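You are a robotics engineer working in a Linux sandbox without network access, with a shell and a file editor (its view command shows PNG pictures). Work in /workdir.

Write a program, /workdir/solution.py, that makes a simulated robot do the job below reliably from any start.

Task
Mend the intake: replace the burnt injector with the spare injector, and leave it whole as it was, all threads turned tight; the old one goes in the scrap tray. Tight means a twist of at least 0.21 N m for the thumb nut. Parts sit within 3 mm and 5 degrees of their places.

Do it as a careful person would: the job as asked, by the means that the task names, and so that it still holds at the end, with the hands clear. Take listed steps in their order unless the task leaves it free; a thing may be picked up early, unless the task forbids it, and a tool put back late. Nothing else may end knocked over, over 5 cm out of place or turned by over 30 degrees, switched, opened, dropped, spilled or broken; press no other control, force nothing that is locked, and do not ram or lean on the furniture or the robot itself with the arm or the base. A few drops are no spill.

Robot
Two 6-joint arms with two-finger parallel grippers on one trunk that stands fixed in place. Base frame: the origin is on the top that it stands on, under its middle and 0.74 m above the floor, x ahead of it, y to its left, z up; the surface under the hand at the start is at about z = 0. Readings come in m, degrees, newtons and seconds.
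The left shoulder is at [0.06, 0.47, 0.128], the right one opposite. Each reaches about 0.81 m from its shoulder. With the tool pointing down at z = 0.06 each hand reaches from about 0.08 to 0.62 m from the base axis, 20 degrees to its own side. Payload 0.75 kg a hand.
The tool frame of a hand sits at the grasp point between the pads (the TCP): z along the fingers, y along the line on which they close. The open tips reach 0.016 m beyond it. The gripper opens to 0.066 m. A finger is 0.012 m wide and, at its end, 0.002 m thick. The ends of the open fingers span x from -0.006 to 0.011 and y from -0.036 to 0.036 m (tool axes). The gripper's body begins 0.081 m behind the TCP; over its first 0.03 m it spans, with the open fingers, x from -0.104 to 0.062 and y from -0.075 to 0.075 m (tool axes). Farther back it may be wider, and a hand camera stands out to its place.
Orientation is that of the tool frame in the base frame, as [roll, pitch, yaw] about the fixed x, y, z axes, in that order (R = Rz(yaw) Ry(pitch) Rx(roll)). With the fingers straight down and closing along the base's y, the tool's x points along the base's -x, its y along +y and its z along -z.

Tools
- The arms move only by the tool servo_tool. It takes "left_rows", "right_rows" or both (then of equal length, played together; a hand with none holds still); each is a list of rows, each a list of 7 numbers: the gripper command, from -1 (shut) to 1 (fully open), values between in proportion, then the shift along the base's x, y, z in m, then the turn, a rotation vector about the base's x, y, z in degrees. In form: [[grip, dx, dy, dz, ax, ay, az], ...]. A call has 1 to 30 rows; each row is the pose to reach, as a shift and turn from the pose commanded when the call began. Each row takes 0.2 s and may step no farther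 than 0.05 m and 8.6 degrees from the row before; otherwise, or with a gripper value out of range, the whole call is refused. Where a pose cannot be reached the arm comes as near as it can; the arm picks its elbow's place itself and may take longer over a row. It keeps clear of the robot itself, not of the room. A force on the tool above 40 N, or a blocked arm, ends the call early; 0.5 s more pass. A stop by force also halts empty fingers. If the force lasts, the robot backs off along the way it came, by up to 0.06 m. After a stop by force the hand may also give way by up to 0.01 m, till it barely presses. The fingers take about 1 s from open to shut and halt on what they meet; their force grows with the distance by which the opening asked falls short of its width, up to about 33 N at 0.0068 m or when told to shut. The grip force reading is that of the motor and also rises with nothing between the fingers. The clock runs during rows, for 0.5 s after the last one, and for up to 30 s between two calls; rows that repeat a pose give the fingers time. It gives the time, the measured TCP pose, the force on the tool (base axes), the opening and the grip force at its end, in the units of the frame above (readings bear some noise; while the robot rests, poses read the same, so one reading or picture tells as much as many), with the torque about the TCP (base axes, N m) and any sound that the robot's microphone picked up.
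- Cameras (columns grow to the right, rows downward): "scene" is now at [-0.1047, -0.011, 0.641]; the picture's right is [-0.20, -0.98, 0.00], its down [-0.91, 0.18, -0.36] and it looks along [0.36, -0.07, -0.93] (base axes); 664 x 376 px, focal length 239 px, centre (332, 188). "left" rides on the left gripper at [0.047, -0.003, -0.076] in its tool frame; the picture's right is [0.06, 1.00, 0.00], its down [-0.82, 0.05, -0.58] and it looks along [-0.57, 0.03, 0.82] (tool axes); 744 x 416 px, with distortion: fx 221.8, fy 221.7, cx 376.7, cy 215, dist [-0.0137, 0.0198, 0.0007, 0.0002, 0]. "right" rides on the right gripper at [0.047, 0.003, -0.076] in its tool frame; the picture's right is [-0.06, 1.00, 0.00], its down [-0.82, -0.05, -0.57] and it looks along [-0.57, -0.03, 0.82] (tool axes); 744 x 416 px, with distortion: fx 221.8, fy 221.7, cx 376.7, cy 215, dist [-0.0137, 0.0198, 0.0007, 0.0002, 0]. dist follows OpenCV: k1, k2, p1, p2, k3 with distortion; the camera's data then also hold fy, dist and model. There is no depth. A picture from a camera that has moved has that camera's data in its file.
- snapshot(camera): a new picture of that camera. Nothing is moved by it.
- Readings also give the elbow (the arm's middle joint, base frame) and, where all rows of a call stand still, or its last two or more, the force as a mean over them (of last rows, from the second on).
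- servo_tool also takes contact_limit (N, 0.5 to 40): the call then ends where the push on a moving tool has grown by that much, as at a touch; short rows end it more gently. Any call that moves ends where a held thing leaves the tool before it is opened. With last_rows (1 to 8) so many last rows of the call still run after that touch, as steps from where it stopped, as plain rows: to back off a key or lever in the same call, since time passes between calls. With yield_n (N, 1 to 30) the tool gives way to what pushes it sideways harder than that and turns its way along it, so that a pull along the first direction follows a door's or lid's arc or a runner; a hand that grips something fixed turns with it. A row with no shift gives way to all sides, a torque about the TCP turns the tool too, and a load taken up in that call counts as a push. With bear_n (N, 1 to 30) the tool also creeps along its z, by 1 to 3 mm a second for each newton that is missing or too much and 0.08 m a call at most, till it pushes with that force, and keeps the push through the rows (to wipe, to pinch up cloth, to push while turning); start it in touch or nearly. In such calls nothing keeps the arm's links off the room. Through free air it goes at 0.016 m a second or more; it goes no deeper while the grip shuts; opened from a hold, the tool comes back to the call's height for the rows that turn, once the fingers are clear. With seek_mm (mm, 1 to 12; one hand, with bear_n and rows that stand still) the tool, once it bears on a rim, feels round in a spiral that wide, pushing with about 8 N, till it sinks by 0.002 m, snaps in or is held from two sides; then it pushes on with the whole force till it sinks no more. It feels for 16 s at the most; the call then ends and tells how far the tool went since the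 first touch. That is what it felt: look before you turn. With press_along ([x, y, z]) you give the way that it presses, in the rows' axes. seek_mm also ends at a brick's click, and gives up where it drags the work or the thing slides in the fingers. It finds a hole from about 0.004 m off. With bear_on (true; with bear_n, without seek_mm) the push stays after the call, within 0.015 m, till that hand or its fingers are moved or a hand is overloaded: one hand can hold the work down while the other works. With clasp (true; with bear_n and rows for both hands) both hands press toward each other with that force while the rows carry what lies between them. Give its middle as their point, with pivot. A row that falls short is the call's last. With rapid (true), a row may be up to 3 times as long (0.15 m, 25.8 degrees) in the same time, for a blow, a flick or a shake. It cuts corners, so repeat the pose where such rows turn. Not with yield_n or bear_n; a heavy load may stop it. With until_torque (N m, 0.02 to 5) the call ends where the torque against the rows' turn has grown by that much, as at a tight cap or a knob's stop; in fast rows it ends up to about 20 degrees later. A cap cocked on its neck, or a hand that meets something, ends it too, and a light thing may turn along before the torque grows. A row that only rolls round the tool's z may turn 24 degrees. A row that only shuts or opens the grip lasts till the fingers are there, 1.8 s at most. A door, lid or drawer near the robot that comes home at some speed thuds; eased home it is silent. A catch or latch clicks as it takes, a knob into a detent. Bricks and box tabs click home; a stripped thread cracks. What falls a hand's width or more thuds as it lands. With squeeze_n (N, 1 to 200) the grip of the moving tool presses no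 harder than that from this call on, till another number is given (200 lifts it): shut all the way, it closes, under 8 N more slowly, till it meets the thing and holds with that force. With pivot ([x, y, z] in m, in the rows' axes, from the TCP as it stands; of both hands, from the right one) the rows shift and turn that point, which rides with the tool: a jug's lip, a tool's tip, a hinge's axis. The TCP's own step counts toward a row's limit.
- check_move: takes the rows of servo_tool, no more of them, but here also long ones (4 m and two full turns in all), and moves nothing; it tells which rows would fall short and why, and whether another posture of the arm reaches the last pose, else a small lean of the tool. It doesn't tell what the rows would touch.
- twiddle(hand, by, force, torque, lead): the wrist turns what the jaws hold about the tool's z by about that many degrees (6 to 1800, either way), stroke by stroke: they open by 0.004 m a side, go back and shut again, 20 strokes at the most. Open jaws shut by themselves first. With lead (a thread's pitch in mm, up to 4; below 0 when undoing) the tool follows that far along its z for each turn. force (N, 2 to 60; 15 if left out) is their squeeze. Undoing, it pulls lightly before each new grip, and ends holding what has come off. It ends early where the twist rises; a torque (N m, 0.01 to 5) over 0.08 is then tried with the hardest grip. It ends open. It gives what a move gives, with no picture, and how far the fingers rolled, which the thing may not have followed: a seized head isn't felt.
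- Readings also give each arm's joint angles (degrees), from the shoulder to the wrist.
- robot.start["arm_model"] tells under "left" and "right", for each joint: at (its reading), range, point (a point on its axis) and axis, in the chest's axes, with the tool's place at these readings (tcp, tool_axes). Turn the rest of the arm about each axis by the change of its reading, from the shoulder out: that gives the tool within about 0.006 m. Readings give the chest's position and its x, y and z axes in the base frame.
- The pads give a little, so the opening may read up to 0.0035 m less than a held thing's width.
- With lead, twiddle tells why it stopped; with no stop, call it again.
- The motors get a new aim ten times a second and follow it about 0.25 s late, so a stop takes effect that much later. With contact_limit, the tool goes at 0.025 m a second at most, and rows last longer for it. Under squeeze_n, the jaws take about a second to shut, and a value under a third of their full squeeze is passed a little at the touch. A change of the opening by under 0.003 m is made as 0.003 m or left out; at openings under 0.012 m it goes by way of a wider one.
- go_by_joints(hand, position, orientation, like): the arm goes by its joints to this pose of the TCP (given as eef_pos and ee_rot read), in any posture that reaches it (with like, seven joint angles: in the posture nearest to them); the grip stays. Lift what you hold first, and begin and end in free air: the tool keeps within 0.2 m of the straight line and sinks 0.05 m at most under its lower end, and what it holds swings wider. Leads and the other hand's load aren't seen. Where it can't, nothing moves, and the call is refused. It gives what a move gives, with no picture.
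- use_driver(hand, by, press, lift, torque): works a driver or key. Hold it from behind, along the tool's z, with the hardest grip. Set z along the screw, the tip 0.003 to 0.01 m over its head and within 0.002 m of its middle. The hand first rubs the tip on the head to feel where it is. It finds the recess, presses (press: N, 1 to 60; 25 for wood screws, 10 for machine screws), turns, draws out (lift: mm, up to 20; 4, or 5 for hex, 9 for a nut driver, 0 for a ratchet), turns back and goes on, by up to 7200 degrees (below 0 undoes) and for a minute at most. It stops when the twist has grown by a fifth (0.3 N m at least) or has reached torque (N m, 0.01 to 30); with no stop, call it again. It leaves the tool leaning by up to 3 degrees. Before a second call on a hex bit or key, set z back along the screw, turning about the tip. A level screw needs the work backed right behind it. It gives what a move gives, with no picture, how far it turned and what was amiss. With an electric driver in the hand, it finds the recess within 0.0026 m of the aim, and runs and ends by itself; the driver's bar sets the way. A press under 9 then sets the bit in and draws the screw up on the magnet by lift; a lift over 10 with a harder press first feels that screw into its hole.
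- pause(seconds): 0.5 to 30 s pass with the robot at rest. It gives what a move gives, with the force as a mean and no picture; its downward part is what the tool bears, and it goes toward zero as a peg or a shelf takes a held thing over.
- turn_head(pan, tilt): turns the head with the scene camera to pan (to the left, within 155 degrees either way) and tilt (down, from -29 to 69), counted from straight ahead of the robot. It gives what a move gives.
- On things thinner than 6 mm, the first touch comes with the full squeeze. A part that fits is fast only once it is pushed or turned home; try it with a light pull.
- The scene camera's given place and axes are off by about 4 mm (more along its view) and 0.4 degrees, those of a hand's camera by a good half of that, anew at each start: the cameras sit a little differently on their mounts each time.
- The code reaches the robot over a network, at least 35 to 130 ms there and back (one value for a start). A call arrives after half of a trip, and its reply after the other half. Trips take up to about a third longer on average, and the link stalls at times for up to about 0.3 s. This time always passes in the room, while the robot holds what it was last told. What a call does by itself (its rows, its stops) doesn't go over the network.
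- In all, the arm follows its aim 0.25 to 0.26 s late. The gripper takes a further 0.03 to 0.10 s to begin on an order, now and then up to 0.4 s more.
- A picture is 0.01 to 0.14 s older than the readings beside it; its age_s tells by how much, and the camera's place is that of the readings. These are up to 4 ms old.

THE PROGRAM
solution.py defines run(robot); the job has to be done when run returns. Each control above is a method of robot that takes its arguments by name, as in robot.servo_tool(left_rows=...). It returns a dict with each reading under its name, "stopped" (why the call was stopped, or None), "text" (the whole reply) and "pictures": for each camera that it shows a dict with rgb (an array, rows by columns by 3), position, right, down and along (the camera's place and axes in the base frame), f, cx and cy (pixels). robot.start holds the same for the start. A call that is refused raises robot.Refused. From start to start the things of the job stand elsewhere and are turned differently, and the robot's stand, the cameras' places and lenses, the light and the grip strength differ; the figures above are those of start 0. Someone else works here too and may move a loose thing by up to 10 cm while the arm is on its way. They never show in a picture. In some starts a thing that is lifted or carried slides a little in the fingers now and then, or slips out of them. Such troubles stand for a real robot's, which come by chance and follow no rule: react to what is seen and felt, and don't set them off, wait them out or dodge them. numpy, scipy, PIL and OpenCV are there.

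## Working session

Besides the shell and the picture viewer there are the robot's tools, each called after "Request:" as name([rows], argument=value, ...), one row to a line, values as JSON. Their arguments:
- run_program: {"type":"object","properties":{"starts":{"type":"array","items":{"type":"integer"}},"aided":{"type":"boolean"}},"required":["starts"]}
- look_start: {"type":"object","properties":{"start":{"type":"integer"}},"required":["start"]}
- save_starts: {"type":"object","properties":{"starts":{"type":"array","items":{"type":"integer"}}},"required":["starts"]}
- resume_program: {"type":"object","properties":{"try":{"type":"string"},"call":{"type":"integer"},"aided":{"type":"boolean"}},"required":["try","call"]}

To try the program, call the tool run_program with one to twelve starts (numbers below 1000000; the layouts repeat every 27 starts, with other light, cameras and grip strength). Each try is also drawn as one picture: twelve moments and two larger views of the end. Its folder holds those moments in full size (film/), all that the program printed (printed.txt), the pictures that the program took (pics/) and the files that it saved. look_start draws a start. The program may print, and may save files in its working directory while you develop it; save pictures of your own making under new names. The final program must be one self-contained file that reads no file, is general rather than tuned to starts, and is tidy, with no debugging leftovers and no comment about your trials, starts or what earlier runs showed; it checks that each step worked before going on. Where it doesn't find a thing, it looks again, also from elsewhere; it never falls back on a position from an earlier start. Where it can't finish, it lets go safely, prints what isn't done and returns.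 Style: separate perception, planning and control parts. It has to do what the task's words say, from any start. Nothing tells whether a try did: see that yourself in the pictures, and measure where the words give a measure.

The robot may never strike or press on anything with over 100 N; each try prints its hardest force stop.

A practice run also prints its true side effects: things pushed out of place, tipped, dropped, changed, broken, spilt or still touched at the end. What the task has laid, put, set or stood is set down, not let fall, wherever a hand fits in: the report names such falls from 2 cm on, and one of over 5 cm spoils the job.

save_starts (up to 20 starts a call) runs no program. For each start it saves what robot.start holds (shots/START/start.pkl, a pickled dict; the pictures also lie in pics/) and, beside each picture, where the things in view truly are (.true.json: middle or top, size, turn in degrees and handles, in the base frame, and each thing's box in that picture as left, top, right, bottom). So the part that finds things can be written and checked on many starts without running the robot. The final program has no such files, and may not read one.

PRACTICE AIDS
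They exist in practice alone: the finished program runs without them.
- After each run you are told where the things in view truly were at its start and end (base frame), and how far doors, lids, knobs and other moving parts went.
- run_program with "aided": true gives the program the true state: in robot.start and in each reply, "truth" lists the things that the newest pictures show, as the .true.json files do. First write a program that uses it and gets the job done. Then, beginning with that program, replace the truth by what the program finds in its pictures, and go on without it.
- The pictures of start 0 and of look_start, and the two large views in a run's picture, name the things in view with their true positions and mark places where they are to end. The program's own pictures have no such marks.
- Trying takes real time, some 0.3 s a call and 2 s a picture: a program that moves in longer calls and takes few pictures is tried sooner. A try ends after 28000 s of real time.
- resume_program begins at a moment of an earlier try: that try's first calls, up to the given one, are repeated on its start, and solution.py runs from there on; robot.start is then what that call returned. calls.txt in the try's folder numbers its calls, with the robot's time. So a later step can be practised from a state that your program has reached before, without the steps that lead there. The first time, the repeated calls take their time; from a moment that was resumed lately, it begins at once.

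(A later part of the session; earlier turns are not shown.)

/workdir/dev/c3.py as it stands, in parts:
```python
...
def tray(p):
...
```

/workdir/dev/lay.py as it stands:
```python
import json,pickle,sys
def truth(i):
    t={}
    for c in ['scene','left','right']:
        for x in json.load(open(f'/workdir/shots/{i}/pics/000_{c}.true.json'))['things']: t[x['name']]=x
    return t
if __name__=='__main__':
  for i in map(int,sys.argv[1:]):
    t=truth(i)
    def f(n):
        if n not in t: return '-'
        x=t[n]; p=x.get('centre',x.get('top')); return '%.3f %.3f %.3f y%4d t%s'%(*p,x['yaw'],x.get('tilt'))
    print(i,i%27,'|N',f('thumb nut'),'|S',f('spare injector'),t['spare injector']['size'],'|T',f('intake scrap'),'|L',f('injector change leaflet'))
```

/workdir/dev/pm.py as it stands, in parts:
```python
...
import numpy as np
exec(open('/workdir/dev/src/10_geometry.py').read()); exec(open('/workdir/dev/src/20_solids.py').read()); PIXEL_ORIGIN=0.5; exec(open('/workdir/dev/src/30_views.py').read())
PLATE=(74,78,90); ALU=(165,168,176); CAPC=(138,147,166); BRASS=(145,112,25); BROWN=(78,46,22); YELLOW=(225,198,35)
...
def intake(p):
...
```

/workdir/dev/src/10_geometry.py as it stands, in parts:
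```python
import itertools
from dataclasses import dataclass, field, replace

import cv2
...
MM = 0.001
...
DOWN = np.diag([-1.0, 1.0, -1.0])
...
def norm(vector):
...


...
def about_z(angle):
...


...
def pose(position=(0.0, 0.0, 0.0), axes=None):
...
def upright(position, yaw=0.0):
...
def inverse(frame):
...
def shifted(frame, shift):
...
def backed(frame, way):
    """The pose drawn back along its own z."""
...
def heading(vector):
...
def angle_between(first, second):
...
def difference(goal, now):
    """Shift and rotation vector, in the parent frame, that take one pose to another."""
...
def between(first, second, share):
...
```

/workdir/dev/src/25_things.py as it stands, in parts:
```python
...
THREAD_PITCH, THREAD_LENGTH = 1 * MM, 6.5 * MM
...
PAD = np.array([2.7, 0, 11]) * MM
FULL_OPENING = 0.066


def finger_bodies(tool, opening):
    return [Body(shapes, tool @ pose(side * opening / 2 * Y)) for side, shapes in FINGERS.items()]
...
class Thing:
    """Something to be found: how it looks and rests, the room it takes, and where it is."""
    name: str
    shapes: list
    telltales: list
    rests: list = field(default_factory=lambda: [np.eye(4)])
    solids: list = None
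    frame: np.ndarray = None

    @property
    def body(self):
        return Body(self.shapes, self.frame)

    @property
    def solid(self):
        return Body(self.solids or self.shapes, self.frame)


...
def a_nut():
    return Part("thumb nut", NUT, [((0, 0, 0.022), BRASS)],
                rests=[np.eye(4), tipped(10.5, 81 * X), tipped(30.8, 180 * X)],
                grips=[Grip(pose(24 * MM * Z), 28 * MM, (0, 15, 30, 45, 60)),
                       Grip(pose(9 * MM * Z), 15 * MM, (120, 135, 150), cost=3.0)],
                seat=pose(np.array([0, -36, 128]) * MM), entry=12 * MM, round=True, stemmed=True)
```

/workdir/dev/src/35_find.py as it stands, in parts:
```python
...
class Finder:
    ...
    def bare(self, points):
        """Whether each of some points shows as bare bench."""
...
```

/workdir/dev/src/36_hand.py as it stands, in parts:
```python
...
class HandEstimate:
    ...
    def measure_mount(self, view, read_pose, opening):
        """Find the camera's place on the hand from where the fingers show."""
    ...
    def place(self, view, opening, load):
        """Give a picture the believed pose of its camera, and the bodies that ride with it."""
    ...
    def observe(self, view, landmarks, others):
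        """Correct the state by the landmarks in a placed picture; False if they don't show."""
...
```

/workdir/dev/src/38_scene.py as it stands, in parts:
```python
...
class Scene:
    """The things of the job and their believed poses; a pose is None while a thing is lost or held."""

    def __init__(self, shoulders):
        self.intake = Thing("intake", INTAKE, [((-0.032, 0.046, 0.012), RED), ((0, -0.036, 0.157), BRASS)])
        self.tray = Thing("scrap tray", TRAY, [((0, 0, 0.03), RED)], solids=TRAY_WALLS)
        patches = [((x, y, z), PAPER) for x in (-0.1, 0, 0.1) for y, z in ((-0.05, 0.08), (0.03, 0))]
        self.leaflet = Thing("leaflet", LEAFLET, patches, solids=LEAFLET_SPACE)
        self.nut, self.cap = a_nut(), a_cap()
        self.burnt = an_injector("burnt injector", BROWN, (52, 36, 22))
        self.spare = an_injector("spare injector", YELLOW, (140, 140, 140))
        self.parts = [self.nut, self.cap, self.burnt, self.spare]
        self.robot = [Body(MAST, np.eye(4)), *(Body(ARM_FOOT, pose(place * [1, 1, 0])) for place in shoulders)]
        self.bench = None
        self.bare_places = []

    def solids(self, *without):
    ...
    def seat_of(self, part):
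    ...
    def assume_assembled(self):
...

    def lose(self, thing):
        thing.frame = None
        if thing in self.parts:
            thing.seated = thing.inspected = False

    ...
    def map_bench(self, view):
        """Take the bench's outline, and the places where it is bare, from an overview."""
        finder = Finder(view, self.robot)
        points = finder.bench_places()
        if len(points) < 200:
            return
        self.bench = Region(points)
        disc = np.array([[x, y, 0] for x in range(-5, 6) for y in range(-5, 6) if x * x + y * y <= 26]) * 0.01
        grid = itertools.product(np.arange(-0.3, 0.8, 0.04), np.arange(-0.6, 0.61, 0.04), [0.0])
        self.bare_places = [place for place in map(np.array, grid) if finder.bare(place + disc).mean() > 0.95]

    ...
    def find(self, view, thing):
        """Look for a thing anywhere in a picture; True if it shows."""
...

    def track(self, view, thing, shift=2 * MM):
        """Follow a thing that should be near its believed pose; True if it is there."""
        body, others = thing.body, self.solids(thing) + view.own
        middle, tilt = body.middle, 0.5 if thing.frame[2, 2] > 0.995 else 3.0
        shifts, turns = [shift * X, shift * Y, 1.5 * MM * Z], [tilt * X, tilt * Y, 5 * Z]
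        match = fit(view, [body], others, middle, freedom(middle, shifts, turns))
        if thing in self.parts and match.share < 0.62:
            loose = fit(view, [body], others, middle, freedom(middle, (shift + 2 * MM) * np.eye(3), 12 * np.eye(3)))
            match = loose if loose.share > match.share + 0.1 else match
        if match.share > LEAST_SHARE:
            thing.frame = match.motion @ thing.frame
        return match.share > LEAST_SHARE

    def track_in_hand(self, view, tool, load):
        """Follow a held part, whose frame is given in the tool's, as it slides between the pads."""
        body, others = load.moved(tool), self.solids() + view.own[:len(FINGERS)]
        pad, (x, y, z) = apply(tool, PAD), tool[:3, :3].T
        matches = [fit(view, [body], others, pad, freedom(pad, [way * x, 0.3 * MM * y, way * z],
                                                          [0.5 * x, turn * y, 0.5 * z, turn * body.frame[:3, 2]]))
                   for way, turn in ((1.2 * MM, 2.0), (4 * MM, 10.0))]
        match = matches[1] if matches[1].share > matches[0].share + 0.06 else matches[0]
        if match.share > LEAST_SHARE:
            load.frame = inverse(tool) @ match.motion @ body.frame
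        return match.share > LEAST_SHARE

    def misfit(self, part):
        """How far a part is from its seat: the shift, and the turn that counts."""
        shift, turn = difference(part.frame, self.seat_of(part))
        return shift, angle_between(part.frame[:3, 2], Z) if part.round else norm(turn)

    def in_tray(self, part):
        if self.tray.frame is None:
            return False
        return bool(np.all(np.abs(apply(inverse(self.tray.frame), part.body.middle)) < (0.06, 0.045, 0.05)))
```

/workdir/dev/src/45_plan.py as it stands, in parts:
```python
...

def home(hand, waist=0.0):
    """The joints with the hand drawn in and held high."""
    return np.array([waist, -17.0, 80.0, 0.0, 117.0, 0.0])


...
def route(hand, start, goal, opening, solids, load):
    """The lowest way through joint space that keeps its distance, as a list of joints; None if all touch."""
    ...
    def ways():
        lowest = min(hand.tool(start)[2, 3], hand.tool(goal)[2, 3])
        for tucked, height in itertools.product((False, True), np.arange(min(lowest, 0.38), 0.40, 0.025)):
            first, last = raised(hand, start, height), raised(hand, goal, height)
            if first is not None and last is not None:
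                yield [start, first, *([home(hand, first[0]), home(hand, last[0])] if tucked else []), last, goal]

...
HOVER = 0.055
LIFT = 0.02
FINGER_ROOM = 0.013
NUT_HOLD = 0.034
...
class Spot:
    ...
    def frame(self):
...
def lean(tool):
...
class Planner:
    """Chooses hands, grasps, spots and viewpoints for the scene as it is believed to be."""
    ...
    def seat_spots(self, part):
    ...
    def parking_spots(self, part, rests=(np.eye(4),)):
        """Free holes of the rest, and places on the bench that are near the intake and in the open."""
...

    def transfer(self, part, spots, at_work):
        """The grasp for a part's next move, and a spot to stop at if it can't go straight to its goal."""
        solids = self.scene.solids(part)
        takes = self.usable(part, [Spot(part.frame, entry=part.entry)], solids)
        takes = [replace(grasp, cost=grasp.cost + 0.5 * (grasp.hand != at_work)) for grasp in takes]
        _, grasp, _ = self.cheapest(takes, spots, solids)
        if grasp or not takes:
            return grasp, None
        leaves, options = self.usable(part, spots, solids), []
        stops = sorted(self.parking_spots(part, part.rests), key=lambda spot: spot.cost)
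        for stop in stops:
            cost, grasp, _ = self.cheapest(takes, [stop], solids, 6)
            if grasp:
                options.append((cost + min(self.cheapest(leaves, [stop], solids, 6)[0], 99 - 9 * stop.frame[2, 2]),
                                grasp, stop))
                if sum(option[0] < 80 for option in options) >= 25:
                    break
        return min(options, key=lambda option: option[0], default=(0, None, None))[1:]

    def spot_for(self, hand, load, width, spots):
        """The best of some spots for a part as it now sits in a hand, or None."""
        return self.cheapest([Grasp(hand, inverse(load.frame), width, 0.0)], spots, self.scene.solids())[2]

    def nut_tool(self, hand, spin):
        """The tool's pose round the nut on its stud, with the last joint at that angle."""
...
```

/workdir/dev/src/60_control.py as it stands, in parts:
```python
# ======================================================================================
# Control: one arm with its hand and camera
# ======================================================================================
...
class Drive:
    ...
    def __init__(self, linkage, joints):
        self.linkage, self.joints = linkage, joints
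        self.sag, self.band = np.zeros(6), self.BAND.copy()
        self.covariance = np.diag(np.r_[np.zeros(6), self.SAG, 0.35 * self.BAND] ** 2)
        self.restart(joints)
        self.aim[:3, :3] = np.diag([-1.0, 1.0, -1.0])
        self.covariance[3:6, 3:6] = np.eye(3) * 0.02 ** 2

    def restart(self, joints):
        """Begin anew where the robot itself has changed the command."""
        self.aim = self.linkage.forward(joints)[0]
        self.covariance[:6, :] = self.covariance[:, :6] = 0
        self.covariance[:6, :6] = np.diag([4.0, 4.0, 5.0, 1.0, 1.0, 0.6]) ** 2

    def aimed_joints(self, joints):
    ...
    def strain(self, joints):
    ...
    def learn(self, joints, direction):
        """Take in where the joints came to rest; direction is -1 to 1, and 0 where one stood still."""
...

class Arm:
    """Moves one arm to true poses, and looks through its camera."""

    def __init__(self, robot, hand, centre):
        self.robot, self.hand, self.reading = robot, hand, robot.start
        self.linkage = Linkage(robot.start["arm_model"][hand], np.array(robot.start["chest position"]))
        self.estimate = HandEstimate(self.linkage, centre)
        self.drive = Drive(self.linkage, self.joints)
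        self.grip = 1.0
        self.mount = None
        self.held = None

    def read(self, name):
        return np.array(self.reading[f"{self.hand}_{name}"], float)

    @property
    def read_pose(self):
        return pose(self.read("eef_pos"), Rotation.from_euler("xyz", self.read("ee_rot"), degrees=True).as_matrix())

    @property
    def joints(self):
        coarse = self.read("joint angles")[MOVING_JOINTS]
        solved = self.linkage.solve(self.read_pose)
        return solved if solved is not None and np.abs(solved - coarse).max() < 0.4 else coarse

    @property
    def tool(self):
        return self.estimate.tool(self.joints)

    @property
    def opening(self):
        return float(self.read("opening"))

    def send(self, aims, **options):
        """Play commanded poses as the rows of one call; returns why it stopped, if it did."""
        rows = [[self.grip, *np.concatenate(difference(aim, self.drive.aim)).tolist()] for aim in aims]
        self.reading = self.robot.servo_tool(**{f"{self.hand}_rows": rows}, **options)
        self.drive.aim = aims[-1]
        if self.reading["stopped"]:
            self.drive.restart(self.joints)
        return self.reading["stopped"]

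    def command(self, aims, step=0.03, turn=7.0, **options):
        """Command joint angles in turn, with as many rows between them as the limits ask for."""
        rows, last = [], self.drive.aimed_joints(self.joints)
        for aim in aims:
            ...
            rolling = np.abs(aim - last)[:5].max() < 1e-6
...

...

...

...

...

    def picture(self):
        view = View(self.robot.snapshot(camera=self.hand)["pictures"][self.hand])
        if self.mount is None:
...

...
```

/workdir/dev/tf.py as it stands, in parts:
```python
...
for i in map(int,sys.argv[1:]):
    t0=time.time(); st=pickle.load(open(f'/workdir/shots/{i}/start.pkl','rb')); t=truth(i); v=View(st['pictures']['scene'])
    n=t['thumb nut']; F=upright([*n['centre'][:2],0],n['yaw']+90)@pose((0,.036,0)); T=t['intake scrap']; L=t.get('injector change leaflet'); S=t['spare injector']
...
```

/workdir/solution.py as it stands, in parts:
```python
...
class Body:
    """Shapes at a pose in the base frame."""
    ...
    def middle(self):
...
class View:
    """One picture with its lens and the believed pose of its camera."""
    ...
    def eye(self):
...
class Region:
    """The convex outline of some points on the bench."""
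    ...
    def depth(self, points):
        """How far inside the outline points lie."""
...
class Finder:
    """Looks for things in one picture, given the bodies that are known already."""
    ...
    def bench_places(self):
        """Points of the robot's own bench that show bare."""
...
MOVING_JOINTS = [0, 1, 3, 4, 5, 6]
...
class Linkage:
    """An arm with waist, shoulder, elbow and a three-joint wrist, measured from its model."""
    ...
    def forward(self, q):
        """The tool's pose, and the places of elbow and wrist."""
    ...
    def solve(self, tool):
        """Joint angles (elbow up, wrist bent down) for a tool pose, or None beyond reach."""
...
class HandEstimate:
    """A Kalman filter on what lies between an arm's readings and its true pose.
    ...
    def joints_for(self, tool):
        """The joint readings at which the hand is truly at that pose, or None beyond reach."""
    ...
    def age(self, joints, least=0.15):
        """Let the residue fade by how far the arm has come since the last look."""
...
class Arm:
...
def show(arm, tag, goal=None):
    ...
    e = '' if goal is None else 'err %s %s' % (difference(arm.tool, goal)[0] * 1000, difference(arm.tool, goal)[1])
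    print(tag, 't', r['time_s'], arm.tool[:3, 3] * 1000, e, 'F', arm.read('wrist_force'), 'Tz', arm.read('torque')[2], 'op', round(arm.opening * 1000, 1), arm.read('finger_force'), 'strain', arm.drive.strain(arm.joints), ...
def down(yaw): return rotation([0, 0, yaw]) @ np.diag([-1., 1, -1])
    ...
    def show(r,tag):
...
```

```bash
cd /workdir/dev; python3 - <<'EOF'
s=open('src/60_control.py').read()
i=s.index('class Arm:')
s=s[:i].replace('''# Control: one arm with its hand and camera''','''# Control, part 1: one arm with its hand and camera''').replace('''FULL_OPENING = 0.066


class Drive''','''class Setback(Exception):
    """A step went wrong in a way that can be made good."""


class DeadEnd(Exception):
    """The job can't go on."""


class Drive''')
s=s.replace('''        self.restart(joints)
        self.aim[:3, :3] = np.diag([-1.0, 1.0, -1.0])
        self.covariance[3:6, 3:6] = np.eye(3) * 0.02 ** 2

    def restart(self, joints):
        """Begin anew where the robot itself has changed the command."""
        self.aim = self.linkage.forward(joints)[0]
        self.covariance[:6, :] = self.covariance[:, :6] = 0
        self.covariance[:6, :6] = np.diag([4.0, 4.0, 5.0, 1.0, 1.0, 0.6]) ** 2
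''','''        self.aim, self.exact = None, False
        self.restart(linkage.forward(joints)[0], exact=False)

    def restart(self, aim, exact):
        """Begin anew from a commanded pose that is known exactly, or roughly."""
        self.aim, self.exact = aim, exact
        self.covariance[:6, :] = self.covariance[:, :6] = 0
        self.covariance[:6, :6] = np.diag(np.array([4.0, 4.0, 5.0, 1.0, 1.0, 0.6]) * (0.02 if exact else 1)) ** 2
''')
s+='''class Arm:
    """Moves one arm to true poses, works its fingers, and takes pictures with its camera."""

    def __init__(self, robot, hand):
        self.robot, self.hand, self.reading = robot, hand, robot.start
        self.linkage = Linkage(robot.start["arm_model"][hand], np.array(robot.start["chest position"]))
        self.estimate = HandEstimate(self.linkage)
        self.drive = Drive(self.linkage, self.joints)
        self.grip = 1.0
        self.load, self.width = None, 0.0

    def read(self, name):
        return np.array(self.reading[f"{self.hand}_{name}"], float)

    @property
    def read_pose(self):
        return pose(self.read("eef_pos"), Rotation.from_euler("xyz", self.read("ee_rot"), degrees=True).as_matrix())

    @property
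    def joints(self):
        coarse = self.read("joint angles")[MOVING_JOINTS]
        solved = self.linkage.solve(self.read_pose)
        return solved if solved is not None and np.abs(solved - coarse).max() < 0.4 else coarse

    @property
    def tool(self):
        return self.estimate.tool(self.joints)

    @property
    def opening(self):
        return float(self.read("opening"))

    def picture(self):
        view = View(self.robot.snapshot(camera=self.hand)["pictures"][self.hand])
        if self.estimate.mount is None:
            self.estimate.measure_mount(view, self.read_pose, self.opening)
        self.estimate.age(self.joints)
        self.estimate.place(view, self.opening, self.load)
        return view

    def anchor(self):
        """Give the robot the believed command outright, so that it is known exactly."""
        aim = self.drive.aim
        angles = Rotation.from_matrix(aim[:3, :3]).as_euler("xyz", degrees=True)
        try:
            self.reading = self.robot.go_by_joints(hand=self.hand, position=aim[:3, 3].tolist(),
                                                   orientation=angles.tolist(), like=self.read("joint angles").tolist())
        except self.robot.Refused:
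            return
        self.drive.restart(aim, exact=True)

    def send(self, aims, **options):
        """Play commanded poses as the rows of one call; True if it ended at the torque asked for."""
        rows = [[self.grip, *np.concatenate(difference(aim, self.drive.aim)).tolist()] for aim in aims]
        self.reading = self.robot.servo_tool(**{f"{self.hand}_rows": rows}, **options)
        self.drive.aim, stopped = aims[-1], self.reading["stopped"] or ""
        if stopped:
            self.drive.restart(self.read_pose, exact=False)
        if self.load and ("left the tool" in stopped or self.opening < self.width - 6 * MM):
            self.load = None
            raise Setback("the part slipped out of the fingers")
        if stopped and not ("until_torque" in options and "torque grew" in stopped):
            raise Setback(stopped)
        return bool(stopped)

    def command(self, aims, step=0.03, roll=22.5, **options):
        """Command joint angles in turn, with as many rows between them as the limits ask for."""
        rows, last = [], self.drive.aimed_joints(self.joints)
        for aim in aims:
            rolling = np.abs(aim - last)[:5].max() < 1e-6
            for count in itertools.count(1):
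                poses = [self.linkage.forward(joints)[0] for joints in np.linspace(last, aim, count + 1)]
                if np.abs(aim - last).max() / count < 24 and all(
                        norm(shift) < step and norm(turn) < (roll if rolling else 7.5)
                        for shift, turn in map(difference, poses[1:], poses)):
                    break
            rows, last = rows + poses[1:], aim
        while rows:
            turned = np.cumsum([norm(turn) for _, turn in map(difference, rows, [self.drive.aim, *rows])])
            count = min(30, int(np.sum(turned < 175)))
            if self.send(rows[:count], **options):
                return True
            rows = rows[count:]
        return False

    def follow(self, path, step=0.03, free=True):
        """Go through joint readings, each joint aimed past its goal by its sag and dead band."""
        drive, before, last, aims = self.drive, self.joints, self.joints, []
        direction = np.clip(drive.strain(last) / drive.band, -1, 1)
        run = np.zeros(6)
        for joints in path:
            change = joints - last
            direction = np.clip(direction + change / 0.04, -1, 1)
            run = np.where(change * run > 0, run + change, change)
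            aims.append(joints + drive.sag + direction * drive.band)
            last = joints
        self.command(aims, step)
        if free:
            moved = (np.abs(self.joints - before) > 0.12) | (np.abs(run) > 0.12)
            drive.learn(self.joints, np.where(moved & (np.abs(direction) == 1), direction, 0.0))

    def line(self, goal, step=0.008, free=True):
        """Move the tool straight to a pose."""
        start = self.tool
        shift, turn = difference(goal, start)
        count = int(np.ceil(max(norm(shift) / step, norm(turn) / 6.0, 1)))
        path = [self.estimate.joints_for(between(start, goal, (k + 1) / count)) for k in range(count)]
        if any(joints is None or np.abs(joints - self.joints).max() > 100 for joints in path):
            raise Setback("the way is out of reach")
        self.follow(path, max(1.6 * step, 0.015), free)

    def settle(self, goal, within=0.9 * MM, tries=3):
        """Correct the tool's pose until it is close to the goal."""
        for _ in range(tries):
            shift, turn = difference(goal, self.tool)
            if norm(shift * [1, 1, 0.5]) < within and norm(turn) < 0.7:
                return
            self.line(goal)

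    def press_down(self, goal, beyond, step=3 * MM):
        """Sink toward a pose in small steps until something holds the tool up; False if nothing did."""
        for height in np.arange(self.tool[2, 3] - goal[2, 3] - step, -beyond - 2 * step, -step):
            self.line(shifted(goal, height * Z), free=False)
            if self.tool[2, 3] - goal[2, 3] - height > 3 * MM:
                return True
        return False

    def ease(self):
        """Stop pressing, and stay."""
        self.line(shifted(self.tool, 0.2 * MM * Z), free=False)

    def roll(self, spin, pace=22.5, **options):
        """Turn the last joint alone to an angle; True if it ended at the torque asked for."""
        return self.command([np.r_[self.drive.aimed_joints(self.joints)[:5], spin]], roll=pace, **options)

    def open(self, opening):
        self.load, self.grip = None, float(np.clip(2 * opening / FULL_OPENING - 1, -1, 1))
        self.send([self.drive.aim])

    def shut(self, width, squeeze=200):
        """Pinch something; False if what lies between the fingers hasn't that width."""
        self.width, self.grip = width, -1.0
        self.send([self.drive.aim], squeeze_n=squeeze)
        return -4 * MM < self.opening - width < 1.5 * MM
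'''
open('src/60_control.py','w').write(s)
def sub(f,a,b,n=1):
    s=open(f).read(); assert a in s,(f,a); open(f,'w').write(s.replace(a,b,n))
sub('src/45_plan.py','def home(hand, waist=0.0):','def home(waist=0.0):')
sub('src/45_plan.py','[home(hand, first[0]), home(hand, last[0])]','[home(first[0]), home(last[0])]')
sub('src/38_scene.py','''        self.bench = None
        self.bare_places = []
''','''        self.bench, self.bench_points, self.bare_places = None, np.zeros((0, 3)), []
''')
sub('src/38_scene.py','''        """Take the bench's outline, and the places where it is bare, from an overview."""
        finder = Finder(view, self.robot)
        points = finder.bench_places()
        if len(points) < 200:
            return
        self.bench = Region(points)
''','''        """Add to the bench's outline, and take the places where it is bare, from an overview."""
        finder = Finder(view, self.robot)
        self.bench_points = np.vstack([self.bench_points, finder.bench_places()])
        if len(self.bench_points) > 200:
            self.bench = Region(self.bench_points)
''')
sub('src/38_scene.py','''        self.bare_places = [place for place in map(np.array, grid) if finder.bare(place + disc).mean() > 0.95]''',
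'''        self.bare_places += [place for place in grid
                             if place not in self.bare_places and finder.bare(place + disc).mean() > 0.95]''')
sub('src/38_scene.py','''    def track(self, view, thing, shift=2 * MM):''','''    def track(self, view, thing, shift=2 * MM, lift=1.5 * MM):''')
sub('src/38_scene.py','1.5 * MM * Z], [tilt','lift * Z], [tilt')
s=open('src/38_scene.py').read()
i=s.index('    def misfit'); j=s.index('    def in_tray')
s=s[:i]+'''    def check_seat(self, view, part):
        """Measure a part that should be at its seat, and note whether it is home; None if it doesn't show."""
        if not self.track(view, part, 0.5 * MM, 2.5 * MM):
            return None
        seat = self.seat_of(part)
        shift, turn = difference(part.frame, seat)
        highest = THREAD_LENGTH if part is self.nut else 0.0
        askew = angle_between(part.frame[:3, 2], Z) if part.round else norm(turn)
        part.seated = norm(shift[:2]) < 2.5 * MM and -3 * MM < shift[2] < highest + 2.5 * MM and askew < 3.2
        part.inspected = True
        if part.seated:
            part.frame = upright(seat[:3, 3] + np.clip(shift[2], 0, highest) * Z, heading(part.frame[:, 0]))
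        return part.seated

    def on_stud(self):
        shift = difference(self.nut.frame, self.seat_of(self.nut))[0]
        return norm(shift[:2]) < 4 * MM and abs(shift[2]) < self.nut.entry

'''+s[j:]
open('src/38_scene.py','w').write(s)
EOF
cat > src/65_job.py <<'EOF'


# ======================================================================================
# Control, part 2: getting about and looking
# ======================================================================================

class Explorer:
    """Takes one arm at a time through free air, and keeps the scene up to date with pictures."""

    HEAD_TILT = 69

    def __init__(self, robot):
        self.robot = robot
        self.arms = {hand: Arm(robot, hand) for hand in ("left", "right")}
        self.scene = Scene([arm.linkage.shoulder for arm in self.arms.values()])
        self.planner = Planner(self.scene, {hand: arm.estimate for hand, arm in self.arms.items()})
        self.arm = None

    def travel(self, joints):
        arm = self.arm
        if not arm.drive.exact:
            arm.anchor()
        path = route(arm.estimate, arm.joints, joints, arm.opening, self.scene.solids(), arm.load)
        if path is None:
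            raise Setback("there is no free way")
        arm.follow(path)

    def travel_to(self, tool):
        joints = self.arm.estimate.joints_for(tool)
        if joints is None:
            raise Setback("the place is out of reach")
        self.travel(joints)

    def withdraw(self, way):
        """Draw the hand back along its fingers, as far as the arm can."""
        for share in (1.0, 0.7, 0.4):
            if self.arm.estimate.joints_for(backed(self.arm.tool, share * way)) is not None:
                return self.arm.line(backed(self.arm.tool, share * way))

    def stow(self):
        if self.arm:
            self.travel(home())
            self.arm = None

    def use(self, hand):
        """Put a hand to work; the first time, it takes its bearings from the intake."""
        if self.arm is not self.arms[hand]:
            self.stow()
            self.arm = self.arms[hand]
        if self.scene.intake.frame is not None and not self.arm.estimate.calibrated:
            self.arm.estimate.centre = self.scene.intake.frame[:3, 3]
            lookouts = self.planner.lookouts(self.arm.estimate.centre + 0.12 * Z, 0.13, {hand: self.arm.joints})
            for _, joints in itertools.islice(lookouts, 4):
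                self.travel(joints)
                self.look()
                if self.arm.estimate.calibrated:
                    break

    def look(self, need_intake=False):
        """A picture from the hand, used first to correct the hand's pose and that of its load."""
        arm, view = self.arm, self.arm.picture()
        landmarks, others = self.scene.landmarks()
        if not (landmarks and arm.estimate.observe(view, landmarks, others)) and need_intake:
            raise Setback("the intake doesn't show")
        arm.estimate.place(view, arm.opening, arm.load)
        if arm.load:
            self.scene.track_in_hand(view, arm.tool, arm.load)
        return view

    def overview(self, pan):
        self.robot.turn_head(pan=pan, tilt=self.HEAD_TILT)
        return View(self.robot.snapshot(camera="scene")["pictures"]["scene"])

    def close_views(self, place, distance, count):
        """Pictures of a place from a hand, from up to so many sides."""
        hands = [self.arm.hand] if self.arm and self.arm.load else self.arms
        lookouts = self.planner.lookouts(place, distance, {hand: self.arms[hand].joints for hand in hands},
                                         self.arm and self.arm.load)
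        sides = []
        for hand, joints in lookouts:
            side = self.arms[hand].estimate.tool(joints)[:3, 0]
            if all(angle_between(side, other) > 80 for other in sides):
                sides.append(side)
                self.use(hand)
                if not self.arm.load and self.arm.grip < 1:
                    self.arm.open(FULL_OPENING)
                self.travel(joints)
                yield self.look()
                if len(sides) == count:
                    return

    def search_views(self, place):
        """Pictures in which something that was lost near a place may show, the nearest first."""
        if self.arm:
            yield self.look()
            yield self.overview(0)
            yield from self.close_views(place * [1, 1, 0], 0.2, 2)
            if not self.arm.load:
                self.stow()
                yield from map(self.overview, (0, 40, -40))
        for radius, count in ((0.12, 4), (0.27, 8)):
            for angle in np.arange(count) * 360 / count:
                around = place * [1, 1, 0] + radius * about_z(angle)[:, 0]
                if self.scene.bench.depth(around) > 0:
                    yield from self.close_views(around, 0.26, 1)

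    def inspect(self, part):
        """Find a part again from close by."""
        for view in self.close_views(part.body.middle, 0.09, 3):
            if self.scene.find(view, part) and part.inspected:
                return True
        return False

    def make_sure_of(self, thing):
        """Look for a thing until its pose is known well enough to work with."""
        def known():
            return thing.frame is not None and (thing not in self.scene.parts or thing.inspected or self.inspect(thing))

        if known():
            return
        self.scene.lose(thing)
        for view in self.search_views(thing.last_place):
            if self.scene.find(view, thing) and known():
                return
            thing.frame = None
        raise DeadEnd(f"the {thing.name} is nowhere to be seen")

    def survey(self):
        """Clear the view, and find the things of the job."""
        scene = self.scene
        for arm in self.arms.values():
            arm.follow([np.r_[arm.joints[0], home()[1:5], arm.joints[5]], home()])
        wanted = [scene.tray, scene.intake, scene.leaflet, scene.spare]
        for pan in (0, 45, -45, 120, -120):
            view = self.overview(pan)
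            scene.map_bench(view)
            for thing in wanted if scene.bench else ():
                if thing.frame is None and scene.find(view, thing) and thing is scene.intake:
                    scene.assume_assembled()
            if all(thing.frame is not None for thing in wanted):
                return
        if scene.bench is None:
            raise DeadEnd("the bench is nowhere to be seen")
        if scene.intake.frame is None:
            self.make_sure_of(scene.intake)
            scene.assume_assembled()
        for thing in (scene.tray, scene.spare):
            thing.last_place = scene.intake.frame[:3, 3]
            self.make_sure_of(thing)


# ======================================================================================
# Control, part 3: the work of the hands
# ======================================================================================

ATTEMPTS = 10
GAP = 5 * MM
NUDGES = np.array([[0, 0, 0], [0, 0, 0], [1, 0, 0], [-1, 0, 0], [0, 1, 0], [0, -1, 0]]) * 1.5 * MM
SEATING_TORQUE, TIGHT_TORQUE = 0.15, 0.33


class Mechanic(Explorer):
    """Takes parts, sets them down or fits them, and turns the nut."""

    def persist(self, step, what):
        """Repeat a step until it reports that its work is done."""
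        for _ in range(ATTEMPTS):
            try:
                if step():
                    return
            except Setback as setback:
                print(f"Setback while trying to {what}: {setback}.")
        raise DeadEnd(f"could not {what}")

    @property
    def holding(self):
        return self.arm is not None and self.arm.load is not None

    @contextmanager
    def handling(self, part):
        """After a setback that leaves the hand empty, the hand comes clear and the part is looked for anew."""
        try:
            yield
        except Setback:
            if not self.holding:
                self.scene.lose(part, self.arm.tool[:3, 3])
                self.arm.open(max(self.arm.opening, self.arm.width + FINGER_ROOM))
                self.withdraw(0.04)
            raise

    def approach(self, part, tool_for):
        """Bring the open fingers round a part, watching it all the way."""
        for way, shift in ((HOVER, 5 * MM), (HOVER / 2, 2 * MM), (0.0, 1 * MM)):
            if way < HOVER:
                self.arm.line(backed(tool_for(), way))
            view = self.look()
            there = self.scene.check_seat(view, part) is not None if part.seated else self.scene.track(view, part, shift)
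            if not there:
                raise Setback(f"the {part.name} isn't where it was")
            self.arm.settle(backed(tool_for(), way), 2 * MM if way else 1 * MM)

    def lift(self, part, grasp_frame):
        """Raise a pinched part clear of where it was."""
        self.arm.load = Body(part.shapes, grasp_frame)
        self.scene.lose(part)
        self.arm.line(shifted(self.arm.tool, (part.entry + LIFT) * Z), step=0.005, free=False)

    def pick(self, part, grasp):
        self.use(grasp.hand)
        self.arm.open(grasp.width + FINGER_ROOM)
        self.travel_to(backed(part.frame @ grasp.frame, HOVER))
        with self.handling(part):
            self.approach(part, lambda: part.frame @ grasp.frame)
            in_hand = inverse(self.arm.tool) @ part.frame
            if not self.arm.shut(grasp.width):
                raise Setback(f"the fingers missed the {part.name}")
            self.lift(part, shifted(in_hand, (inverse(grasp.frame)[1, 3] - in_hand[1, 3]) * Y))

    def over(self, spot, height):
        """The tool's pose that has its load so high over a spot."""
        return shifted(spot.frame, height * Z) @ inverse(self.arm.load.frame)

    def sink(self, spot):
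        """Lower the load until it bears on a spot, searching a little if it catches on a rim."""
        arm = self.arm
        for nudge in NUDGES if spot.entry else NUDGES[:1]:
            arm.line(self.over(spot, spot.entry + GAP))
            self.watch(spot)
            arm.settle(shifted(self.over(spot, spot.entry + GAP), nudge))
            borne = arm.press_down(shifted(self.over(spot, 0.0), nudge), 3 * MM if spot.entry else 8 * MM)
            short = arm.tool[2, 3] - self.over(spot, 0.0)[2, 3]
            if short < (3.5 * MM if spot.entry else 8 * MM) and (borne or spot.entry):
                return arm.ease()
        arm.line(self.over(spot, spot.entry + LIFT))
        raise Setback("the part won't go down")

    def watch(self, spot):
        """Look at a spot from over it; the tray may have been moved."""
        view = self.look(need_intake=spot.on is self.scene.intake)
        if spot.on is self.scene.tray and not self.scene.track(view, spot.on, 8 * MM):
            self.scene.lose(spot.on)
            raise Setback("the tray isn't where it was")

    def put(self, part, spots):
        """Set the held part down at the best of some spots, or else wherever it can go; then see where it is."""
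        arm, scene = self.arm, self.scene
        spot = (self.planner.spot_for(arm.hand, arm.load, arm.width, spots)
                or self.planner.spot_for(arm.hand, arm.load, arm.width, self.planner.parking_spots(part, part.rests)))
        if spot is None:
            raise DeadEnd(f"there is no place for the {part.name}")
        with self.handling(part):
            self.travel_to(self.over(spot, spot.entry + LIFT))
            self.watch(spot)
            self.sink(spot)
            part.frame, part.inspected = spot.frame if spot.entry else arm.tool @ arm.load.frame, True
            arm.open(arm.width + FINGER_ROOM)
            self.withdraw(0.04)
        view = self.look()
        if not (scene.check_seat(view, part) is not None if spot.is_seat else scene.track(view, part)):
            scene.lose(part)

    def bring(self, part, goal_spots, arrived, what):
        """Move a part until it is seen to have arrived, by way of a stop where one move can't do it."""
        stops = []

        def step():
            self.make_sure_of(self.scene.tray)
            if not self.holding:
                self.make_sure_of(part)
                if arrived():
                    return True
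                grasp, stop = self.planner.transfer(part, goal_spots(), self.arm and self.arm.hand)
                if grasp is None:
                    part.inspected = False
                    raise Setback(f"no hand can take the {part.name}")
                stops[:] = [stop] if stop else []
                self.pick(part, grasp)
            self.put(part, stops or goal_spots())
            return False

        self.persist(step, what)

    def park(self, part):
        self.bring(part, lambda: self.planner.parking_spots(part), lambda: part.body.middle[2] < 0.055,
                   f"set the {part.name} aside")

    def scrap(self, part):
        self.bring(part, self.planner.tray_spots, lambda: self.scene.in_tray(part), f"put the {part.name} in the tray")

    def install(self, part):
        self.bring(part, lambda: self.planner.seat_spots(part), lambda: part.seated, f"fit the {part.name}")

    def come_to_nut(self, undoing):
        """Bring a hand round the nut; returns the angles of its last joint where strokes begin and end."""
        nut, strokes = self.scene.nut, self.planner.strokes()
        if strokes is None:
            raise DeadEnd("no hand can turn the thumb nut")
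        begin, end = (strokes.low, strokes.high) if undoing else (strokes.high, strokes.low)
        self.use(strokes.hand)
        self.arm.open(nut.grips[0].width + FINGER_ROOM)
        self.travel_to(backed(self.planner.nut_tool(strokes.hand, begin), HOVER))
        with self.handling(nut):
            self.approach(nut, lambda: self.planner.nut_tool(strokes.hand, begin))
        return begin, end

    def regrip_nut(self, spin, squeeze):
        """Let go of the nut, wind the wrist back, and pinch the nut again on its axis."""
        arm, width = self.arm, self.scene.nut.grips[0].width
        if arm.grip < 0:
            arm.open(width + FINGER_ROOM)
        if not arm.drive.exact:
            arm.anchor()
        if abs(arm.joints[5] - spin) > 5:
            arm.roll(spin)
            self.look()
        arm.settle(self.planner.nut_tool(arm.hand, spin), tries=2)
        if not arm.shut(width, squeeze):
            raise Setback("the fingers missed the thumb nut")

    def turn_nut(self, spin, **options):
        """One stroke, with the nut's height kept track of; True if it ended at the torque asked for."""
        nut, before = self.scene.nut, self.arm.joints[5]
        ended = self.arm.roll(spin, **options)
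        rise = np.clip(self.nut_rise() + (self.arm.joints[5] - before) / 360 * THREAD_PITCH, 0, THREAD_LENGTH)
        nut.frame = shifted(self.scene.seat_of(nut), rise * Z)
        return ended

    def nut_rise(self):
        return self.scene.nut.frame[2, 3] - self.scene.seat_of(self.scene.nut)[2, 3]

    def nut_is_free(self):
        """Pull lightly on the pinched nut, and tell whether it comes along."""
        start = self.arm.tool
        self.arm.line(shifted(start, 4 * MM * Z), free=False)
        if self.arm.tool[2, 3] - start[2, 3] > 1.8 * MM:
            return True
        self.arm.line(shifted(self.arm.tool, -0.5 * MM * Z), free=False)
        return False

    def unscrew(self):
        """Turn the nut until it is off its thread, and lift it."""
        nut = self.scene.nut

        def step():
            if self.holding:
                return True
            self.make_sure_of(nut)
            if not self.scene.on_stud():
                return True
            begin, end = self.come_to_nut(undoing=True)
            with self.handling(nut):
                for _ in range(int(360 * (THREAD_LENGTH / THREAD_PITCH + 4) / abs(end - begin))):
                    self.regrip_nut(begin, 200)
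                    self.turn_nut(end)
                    if self.nut_rise() > THREAD_LENGTH - 1.5 * THREAD_PITCH and self.nut_is_free():
                        self.lift(nut, pose(NUT_HOLD * Z, DOWN))
                        return True
                raise Setback("the thumb nut stays on")

        self.persist(step, "undo the thumb nut")

    def start_thread(self, begin, end):
        """Turn the nut under light pressure until its thread holds it."""
        for _ in range(4):
            self.regrip_nut(begin, 20)
            self.arm.line(shifted(self.arm.tool, -2 * MM * Z), free=False)
            height = self.scene.nut.frame
            if self.turn_nut(end, until_torque=SEATING_TORQUE) or not self.nut_is_free():
                return
            self.scene.nut.frame = height
            self.arm.press_down(self.planner.nut_tool(self.arm.hand, self.arm.joints[5]), 2 * MM)
            self.arm.ease()
        raise Setback("the thread doesn't catch")

    def screw_down(self):
        """Fit the nut, run it down and turn it tight."""
        nut = self.scene.nut

        def step():
            self.make_sure_of(nut)
            if not self.scene.on_stud():
                self.install(nut)
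            begin, end = self.come_to_nut(undoing=False)
            with self.handling(nut):
                self.start_thread(begin, end)
                for _ in range(int(360 * (THREAD_LENGTH / THREAD_PITCH + 4) / abs(end - begin))):
                    self.regrip_nut(begin, 20)
                    if self.turn_nut(end, until_torque=SEATING_TORQUE):
                        break
                tight = self.tighten(begin, end)
                self.arm.open(nut.grips[0].width + FINGER_ROOM)
                self.withdraw(0.04)
            return self.scene.check_seat(self.look(), nut) and tight and self.nut_rise() < 2.5 * MM

        self.persist(step, "turn the thumb nut tight")

    def tighten(self, begin, end):
        """Turn the nut slowly until the twist is well over what is asked; True if that was felt."""
        for squeeze in (26, 200):
            self.regrip_nut((begin + end) / 2, squeeze)
            if self.turn_nut(max(end, (begin + end) / 2 - 60), pace=1.5, until_torque=TIGHT_TORQUE):
                return True
        return False

    def fit_spare_and_cap(self):
        """Fit the spare and the cap over it; if that turns the spare, the cap comes off again."""
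        scene = self.scene

        def step():
            if not scene.spare.seated:
                self.park(scene.cap)
                self.install(scene.spare)
            self.install(scene.cap)
            return scene.check_seat(self.look(), scene.spare) is not False

        self.persist(step, "fit the spare injector and the fuel cap")

    def leave(self):
        """Set down what is held, and take the hands away."""
        if self.holding:
            part = next(part for part in self.scene.parts if part.shapes is self.arm.load.shapes)
            self.park(part)
        self.stow()


def run(robot):
    mechanic = Mechanic(robot)
    scene = mechanic.scene
    steps = [("find the intake, the spare injector and the tray", mechanic.survey),
             ("undo the thumb nut", mechanic.unscrew),
             ("set the thumb nut aside", lambda: mechanic.park(scene.nut)),
             ("take the fuel cap off", lambda: mechanic.park(scene.cap)),
             ("put the burnt injector in the tray", lambda: mechanic.scrap(scene.burnt)),
             ("fit the spare injector and the fuel cap", mechanic.fit_spare_and_cap),
             ("turn the thumb nut on tight", mechanic.screw_down)]
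    try:
        while steps:
            steps[0][1]()
            steps.pop(0)
        print("The intake is mended.")
    except (DeadEnd, Setback, robot.Refused) as trouble:
        print(f"Stopped: {trouble}. Not done: {'; '.join(name for name, _ in steps)}.")
    try:
        mechanic.leave()
    except (DeadEnd, Setback, robot.Refused) as trouble:
        print(f"The hands could not be taken clear: {trouble}.")
EOF
python3 - <<'EOF'
def sub(f,a,b,n=1):
    s=open(f).read(); assert a in s,(f,a); open(f,'w').write(s.replace(a,b,n))
sub('/workdir/dev/src/10_geometry.py','import itertools\n','import itertools\nfrom contextlib import contextmanager\n')
sub('/workdir/dev/src/25_things.py','''    frame: np.ndarray = None

    @property
    def body''','''    frame: np.ndarray = None
    last_place: np.ndarray = field(default_factory=lambda: 0.2 * X)

    @property
    def body''')
sub('/workdir/dev/src/38_scene.py','''    def lose(self, thing):
        thing.frame = None
''','''    def lose(self, thing, near=None):
        if thing.frame is not None or near is not None:
            thing.last_place = near if thing.frame is None else thing.frame[:3, 3]
        thing.frame = None
''')
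EOF
cat > dbg.py <<'EOF'


# ---- development harness (not part of the final program)
import pickle, time, functools, traceback
np.set_printoptions(suppress=True, linewidth=220, precision=1)
LOG = []; STATE = dict(t0=time.process_time(), m=None, truth={}, n=0, t=0.)
def P(*a): print('[%3d %4.0f]' % (STATE['n'], STATE['t']), *a)
def tr(name):
    t = STATE['truth'].get(name)
    return '' if t is None else 'TRUE %s y%s t%s' % (np.array(t.get('centre', t.get('top'))) * 1000, t['yaw'], t.get('tilt'))
def fr(f): return 'None' if f is None else '%s y%.1f t%.1f' % (f[:3, 3] * 1000, heading(f[:, 0]), angle_between(f[:3, 2], Z))
def hook(cls, name):
    def deco(fn):
        old = getattr(cls, name); setattr(cls, name, lambda self, *a, **k: fn(old, self, *a, **k))
    return deco
LAST = []
_fit = fit
def fit(*a, **k):
    m = _fit(*a, **k); LAST.append(m); return m
def shares():
    s = ' '.join('%.2f/%d' % (m.share, m.count) for m in LAST); LAST.clear(); return s
def keep(view, tag):
    m = STATE['m']; sc = m.scene
    LOG.append(dict(tag='%d %s' % (STATE['n'], tag), rgb=view.rgb, frame=view.frame, focal=view.focal, centre=view.centre, lens=view.lens,
                    things={t.name: t.frame for t in [sc.intake, sc.tray, sc.leaflet, *sc.parts]}, truth=dict(STATE['truth']),
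                    tool=m.arm and m.arm.tool, opening=m.arm and m.arm.opening, load=m.arm and m.arm.load and m.arm.load.frame))
@hook(HandEstimate, 'observe')
def _(old, self, view, *a):
    LAST.clear(); before = self.tool(self.joints); r = old(self, view, *a); s, t = difference(self.tool(self.joints), before)
    P('  look#%d' % len(LOG), shares(), r, s * 1000, t); return r
@hook(Explorer, 'look')
def _(old, self, *a, **k):
    v = old(self, *a, **k); keep(v, self.arm.hand); return v
@hook(Explorer, 'overview')
def _(old, self, pan):
    v = old(self, pan); keep(v, 'head%d' % pan); return v
@hook(Scene, 'find')
def _(old, self, view, thing):
    LAST.clear(); r = old(self, view, thing); P('  find#%d' % (len(LOG) - 1), thing.name, r, fr(thing.frame), shares(), tr(thing.name.replace('scrap tray', 'intake scrap'))); return r
@hook(Scene, 'track')
def _(old, self, view, thing, *a):
    n = len(LAST); r = old(self, view, thing, *a); P('  track', thing.name, r, fr(thing.frame), ' '.join('%.2f/%d' % (m.share, m.count) for m in LAST[n:]), tr(thing.name)); return r
@hook(Scene, 'track_in_hand')
def _(old, self, view, tool, load):
    LAST.clear(); b = load.frame; r = old(self, view, tool, load); s, t = difference(load.frame, b)
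    name = next(p.name for p in self.parts if p.shapes is load.shapes)
    P('  inhand', r, shares(), s * 1000, t, fr(tool @ load.frame), tr(name)); return r
@hook(Planner, 'transfer')
def _(old, self, part, spots, at):
    t0 = time.process_time(); g, s = old(self, part, spots, at)
    P('TRANSFER', part.name, g and (g.hand, 'lean %.0f' % lean(part.frame @ g.frame), 'yaw %.0f' % heading(-(part.frame @ g.frame)[:, 0]), round(g.width, 4), round(g.cost, 1)), 'stop', s and fr(s.frame), '%.1fs' % (time.process_time() - t0)); return g, s
@hook(Planner, 'spot_for')
def _(old, self, *a):
    s = old(self, *a); P('SPOT', s and fr(s.frame), s and s.entry); return s
@hook(Planner, 'strokes')
def _(old, self):
    s = old(self); P('STROKES', s); return s
@hook(Arm, 'press_down')
def _(old, self, goal, *a):
    e0 = difference(self.tool, goal)[0] * 1000; r = old(self, goal, *a); P('  press', r, 'from', e0, 'to', difference(self.tool, goal)[0] * 1000, 'F', self.read('wrist_force')); return r
@hook(Arm, 'shut')
def _(old, self, *a):
    r = old(self, *a); P('  shut', r, round(self.opening * 1000, 1), self.read('finger_force'), self.tool[:3, 3] * 1000); return r
@hook(Mechanic, 'turn_nut')
def _(old, self, *a, **k):
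    r = old(self, *a, **k); P('  turn', r, 'j7 %.0f rise %.1f' % (self.arm.joints[5], self.nut_rise() * 1000), 'F', self.arm.read('wrist_force'), 'Tz', self.arm.read('torque')[2], tr('thumb nut')); return r
@hook(Mechanic, 'nut_is_free')
def _(old, self):
    r = old(self); P('  free', r); return r
@hook(Mechanic, '__init__')
def _(old, self, robot):
    old(self, robot); STATE['m'] = self
class Spy:
    def __init__(self, robot): self._r = robot; self.start = robot.start; self.Refused = robot.Refused
    def __getattr__(self, name):
        f = getattr(self._r, name)
        def call(**k):
            if MISCHIEF: k = MISCHIEF(self, name, k) or k
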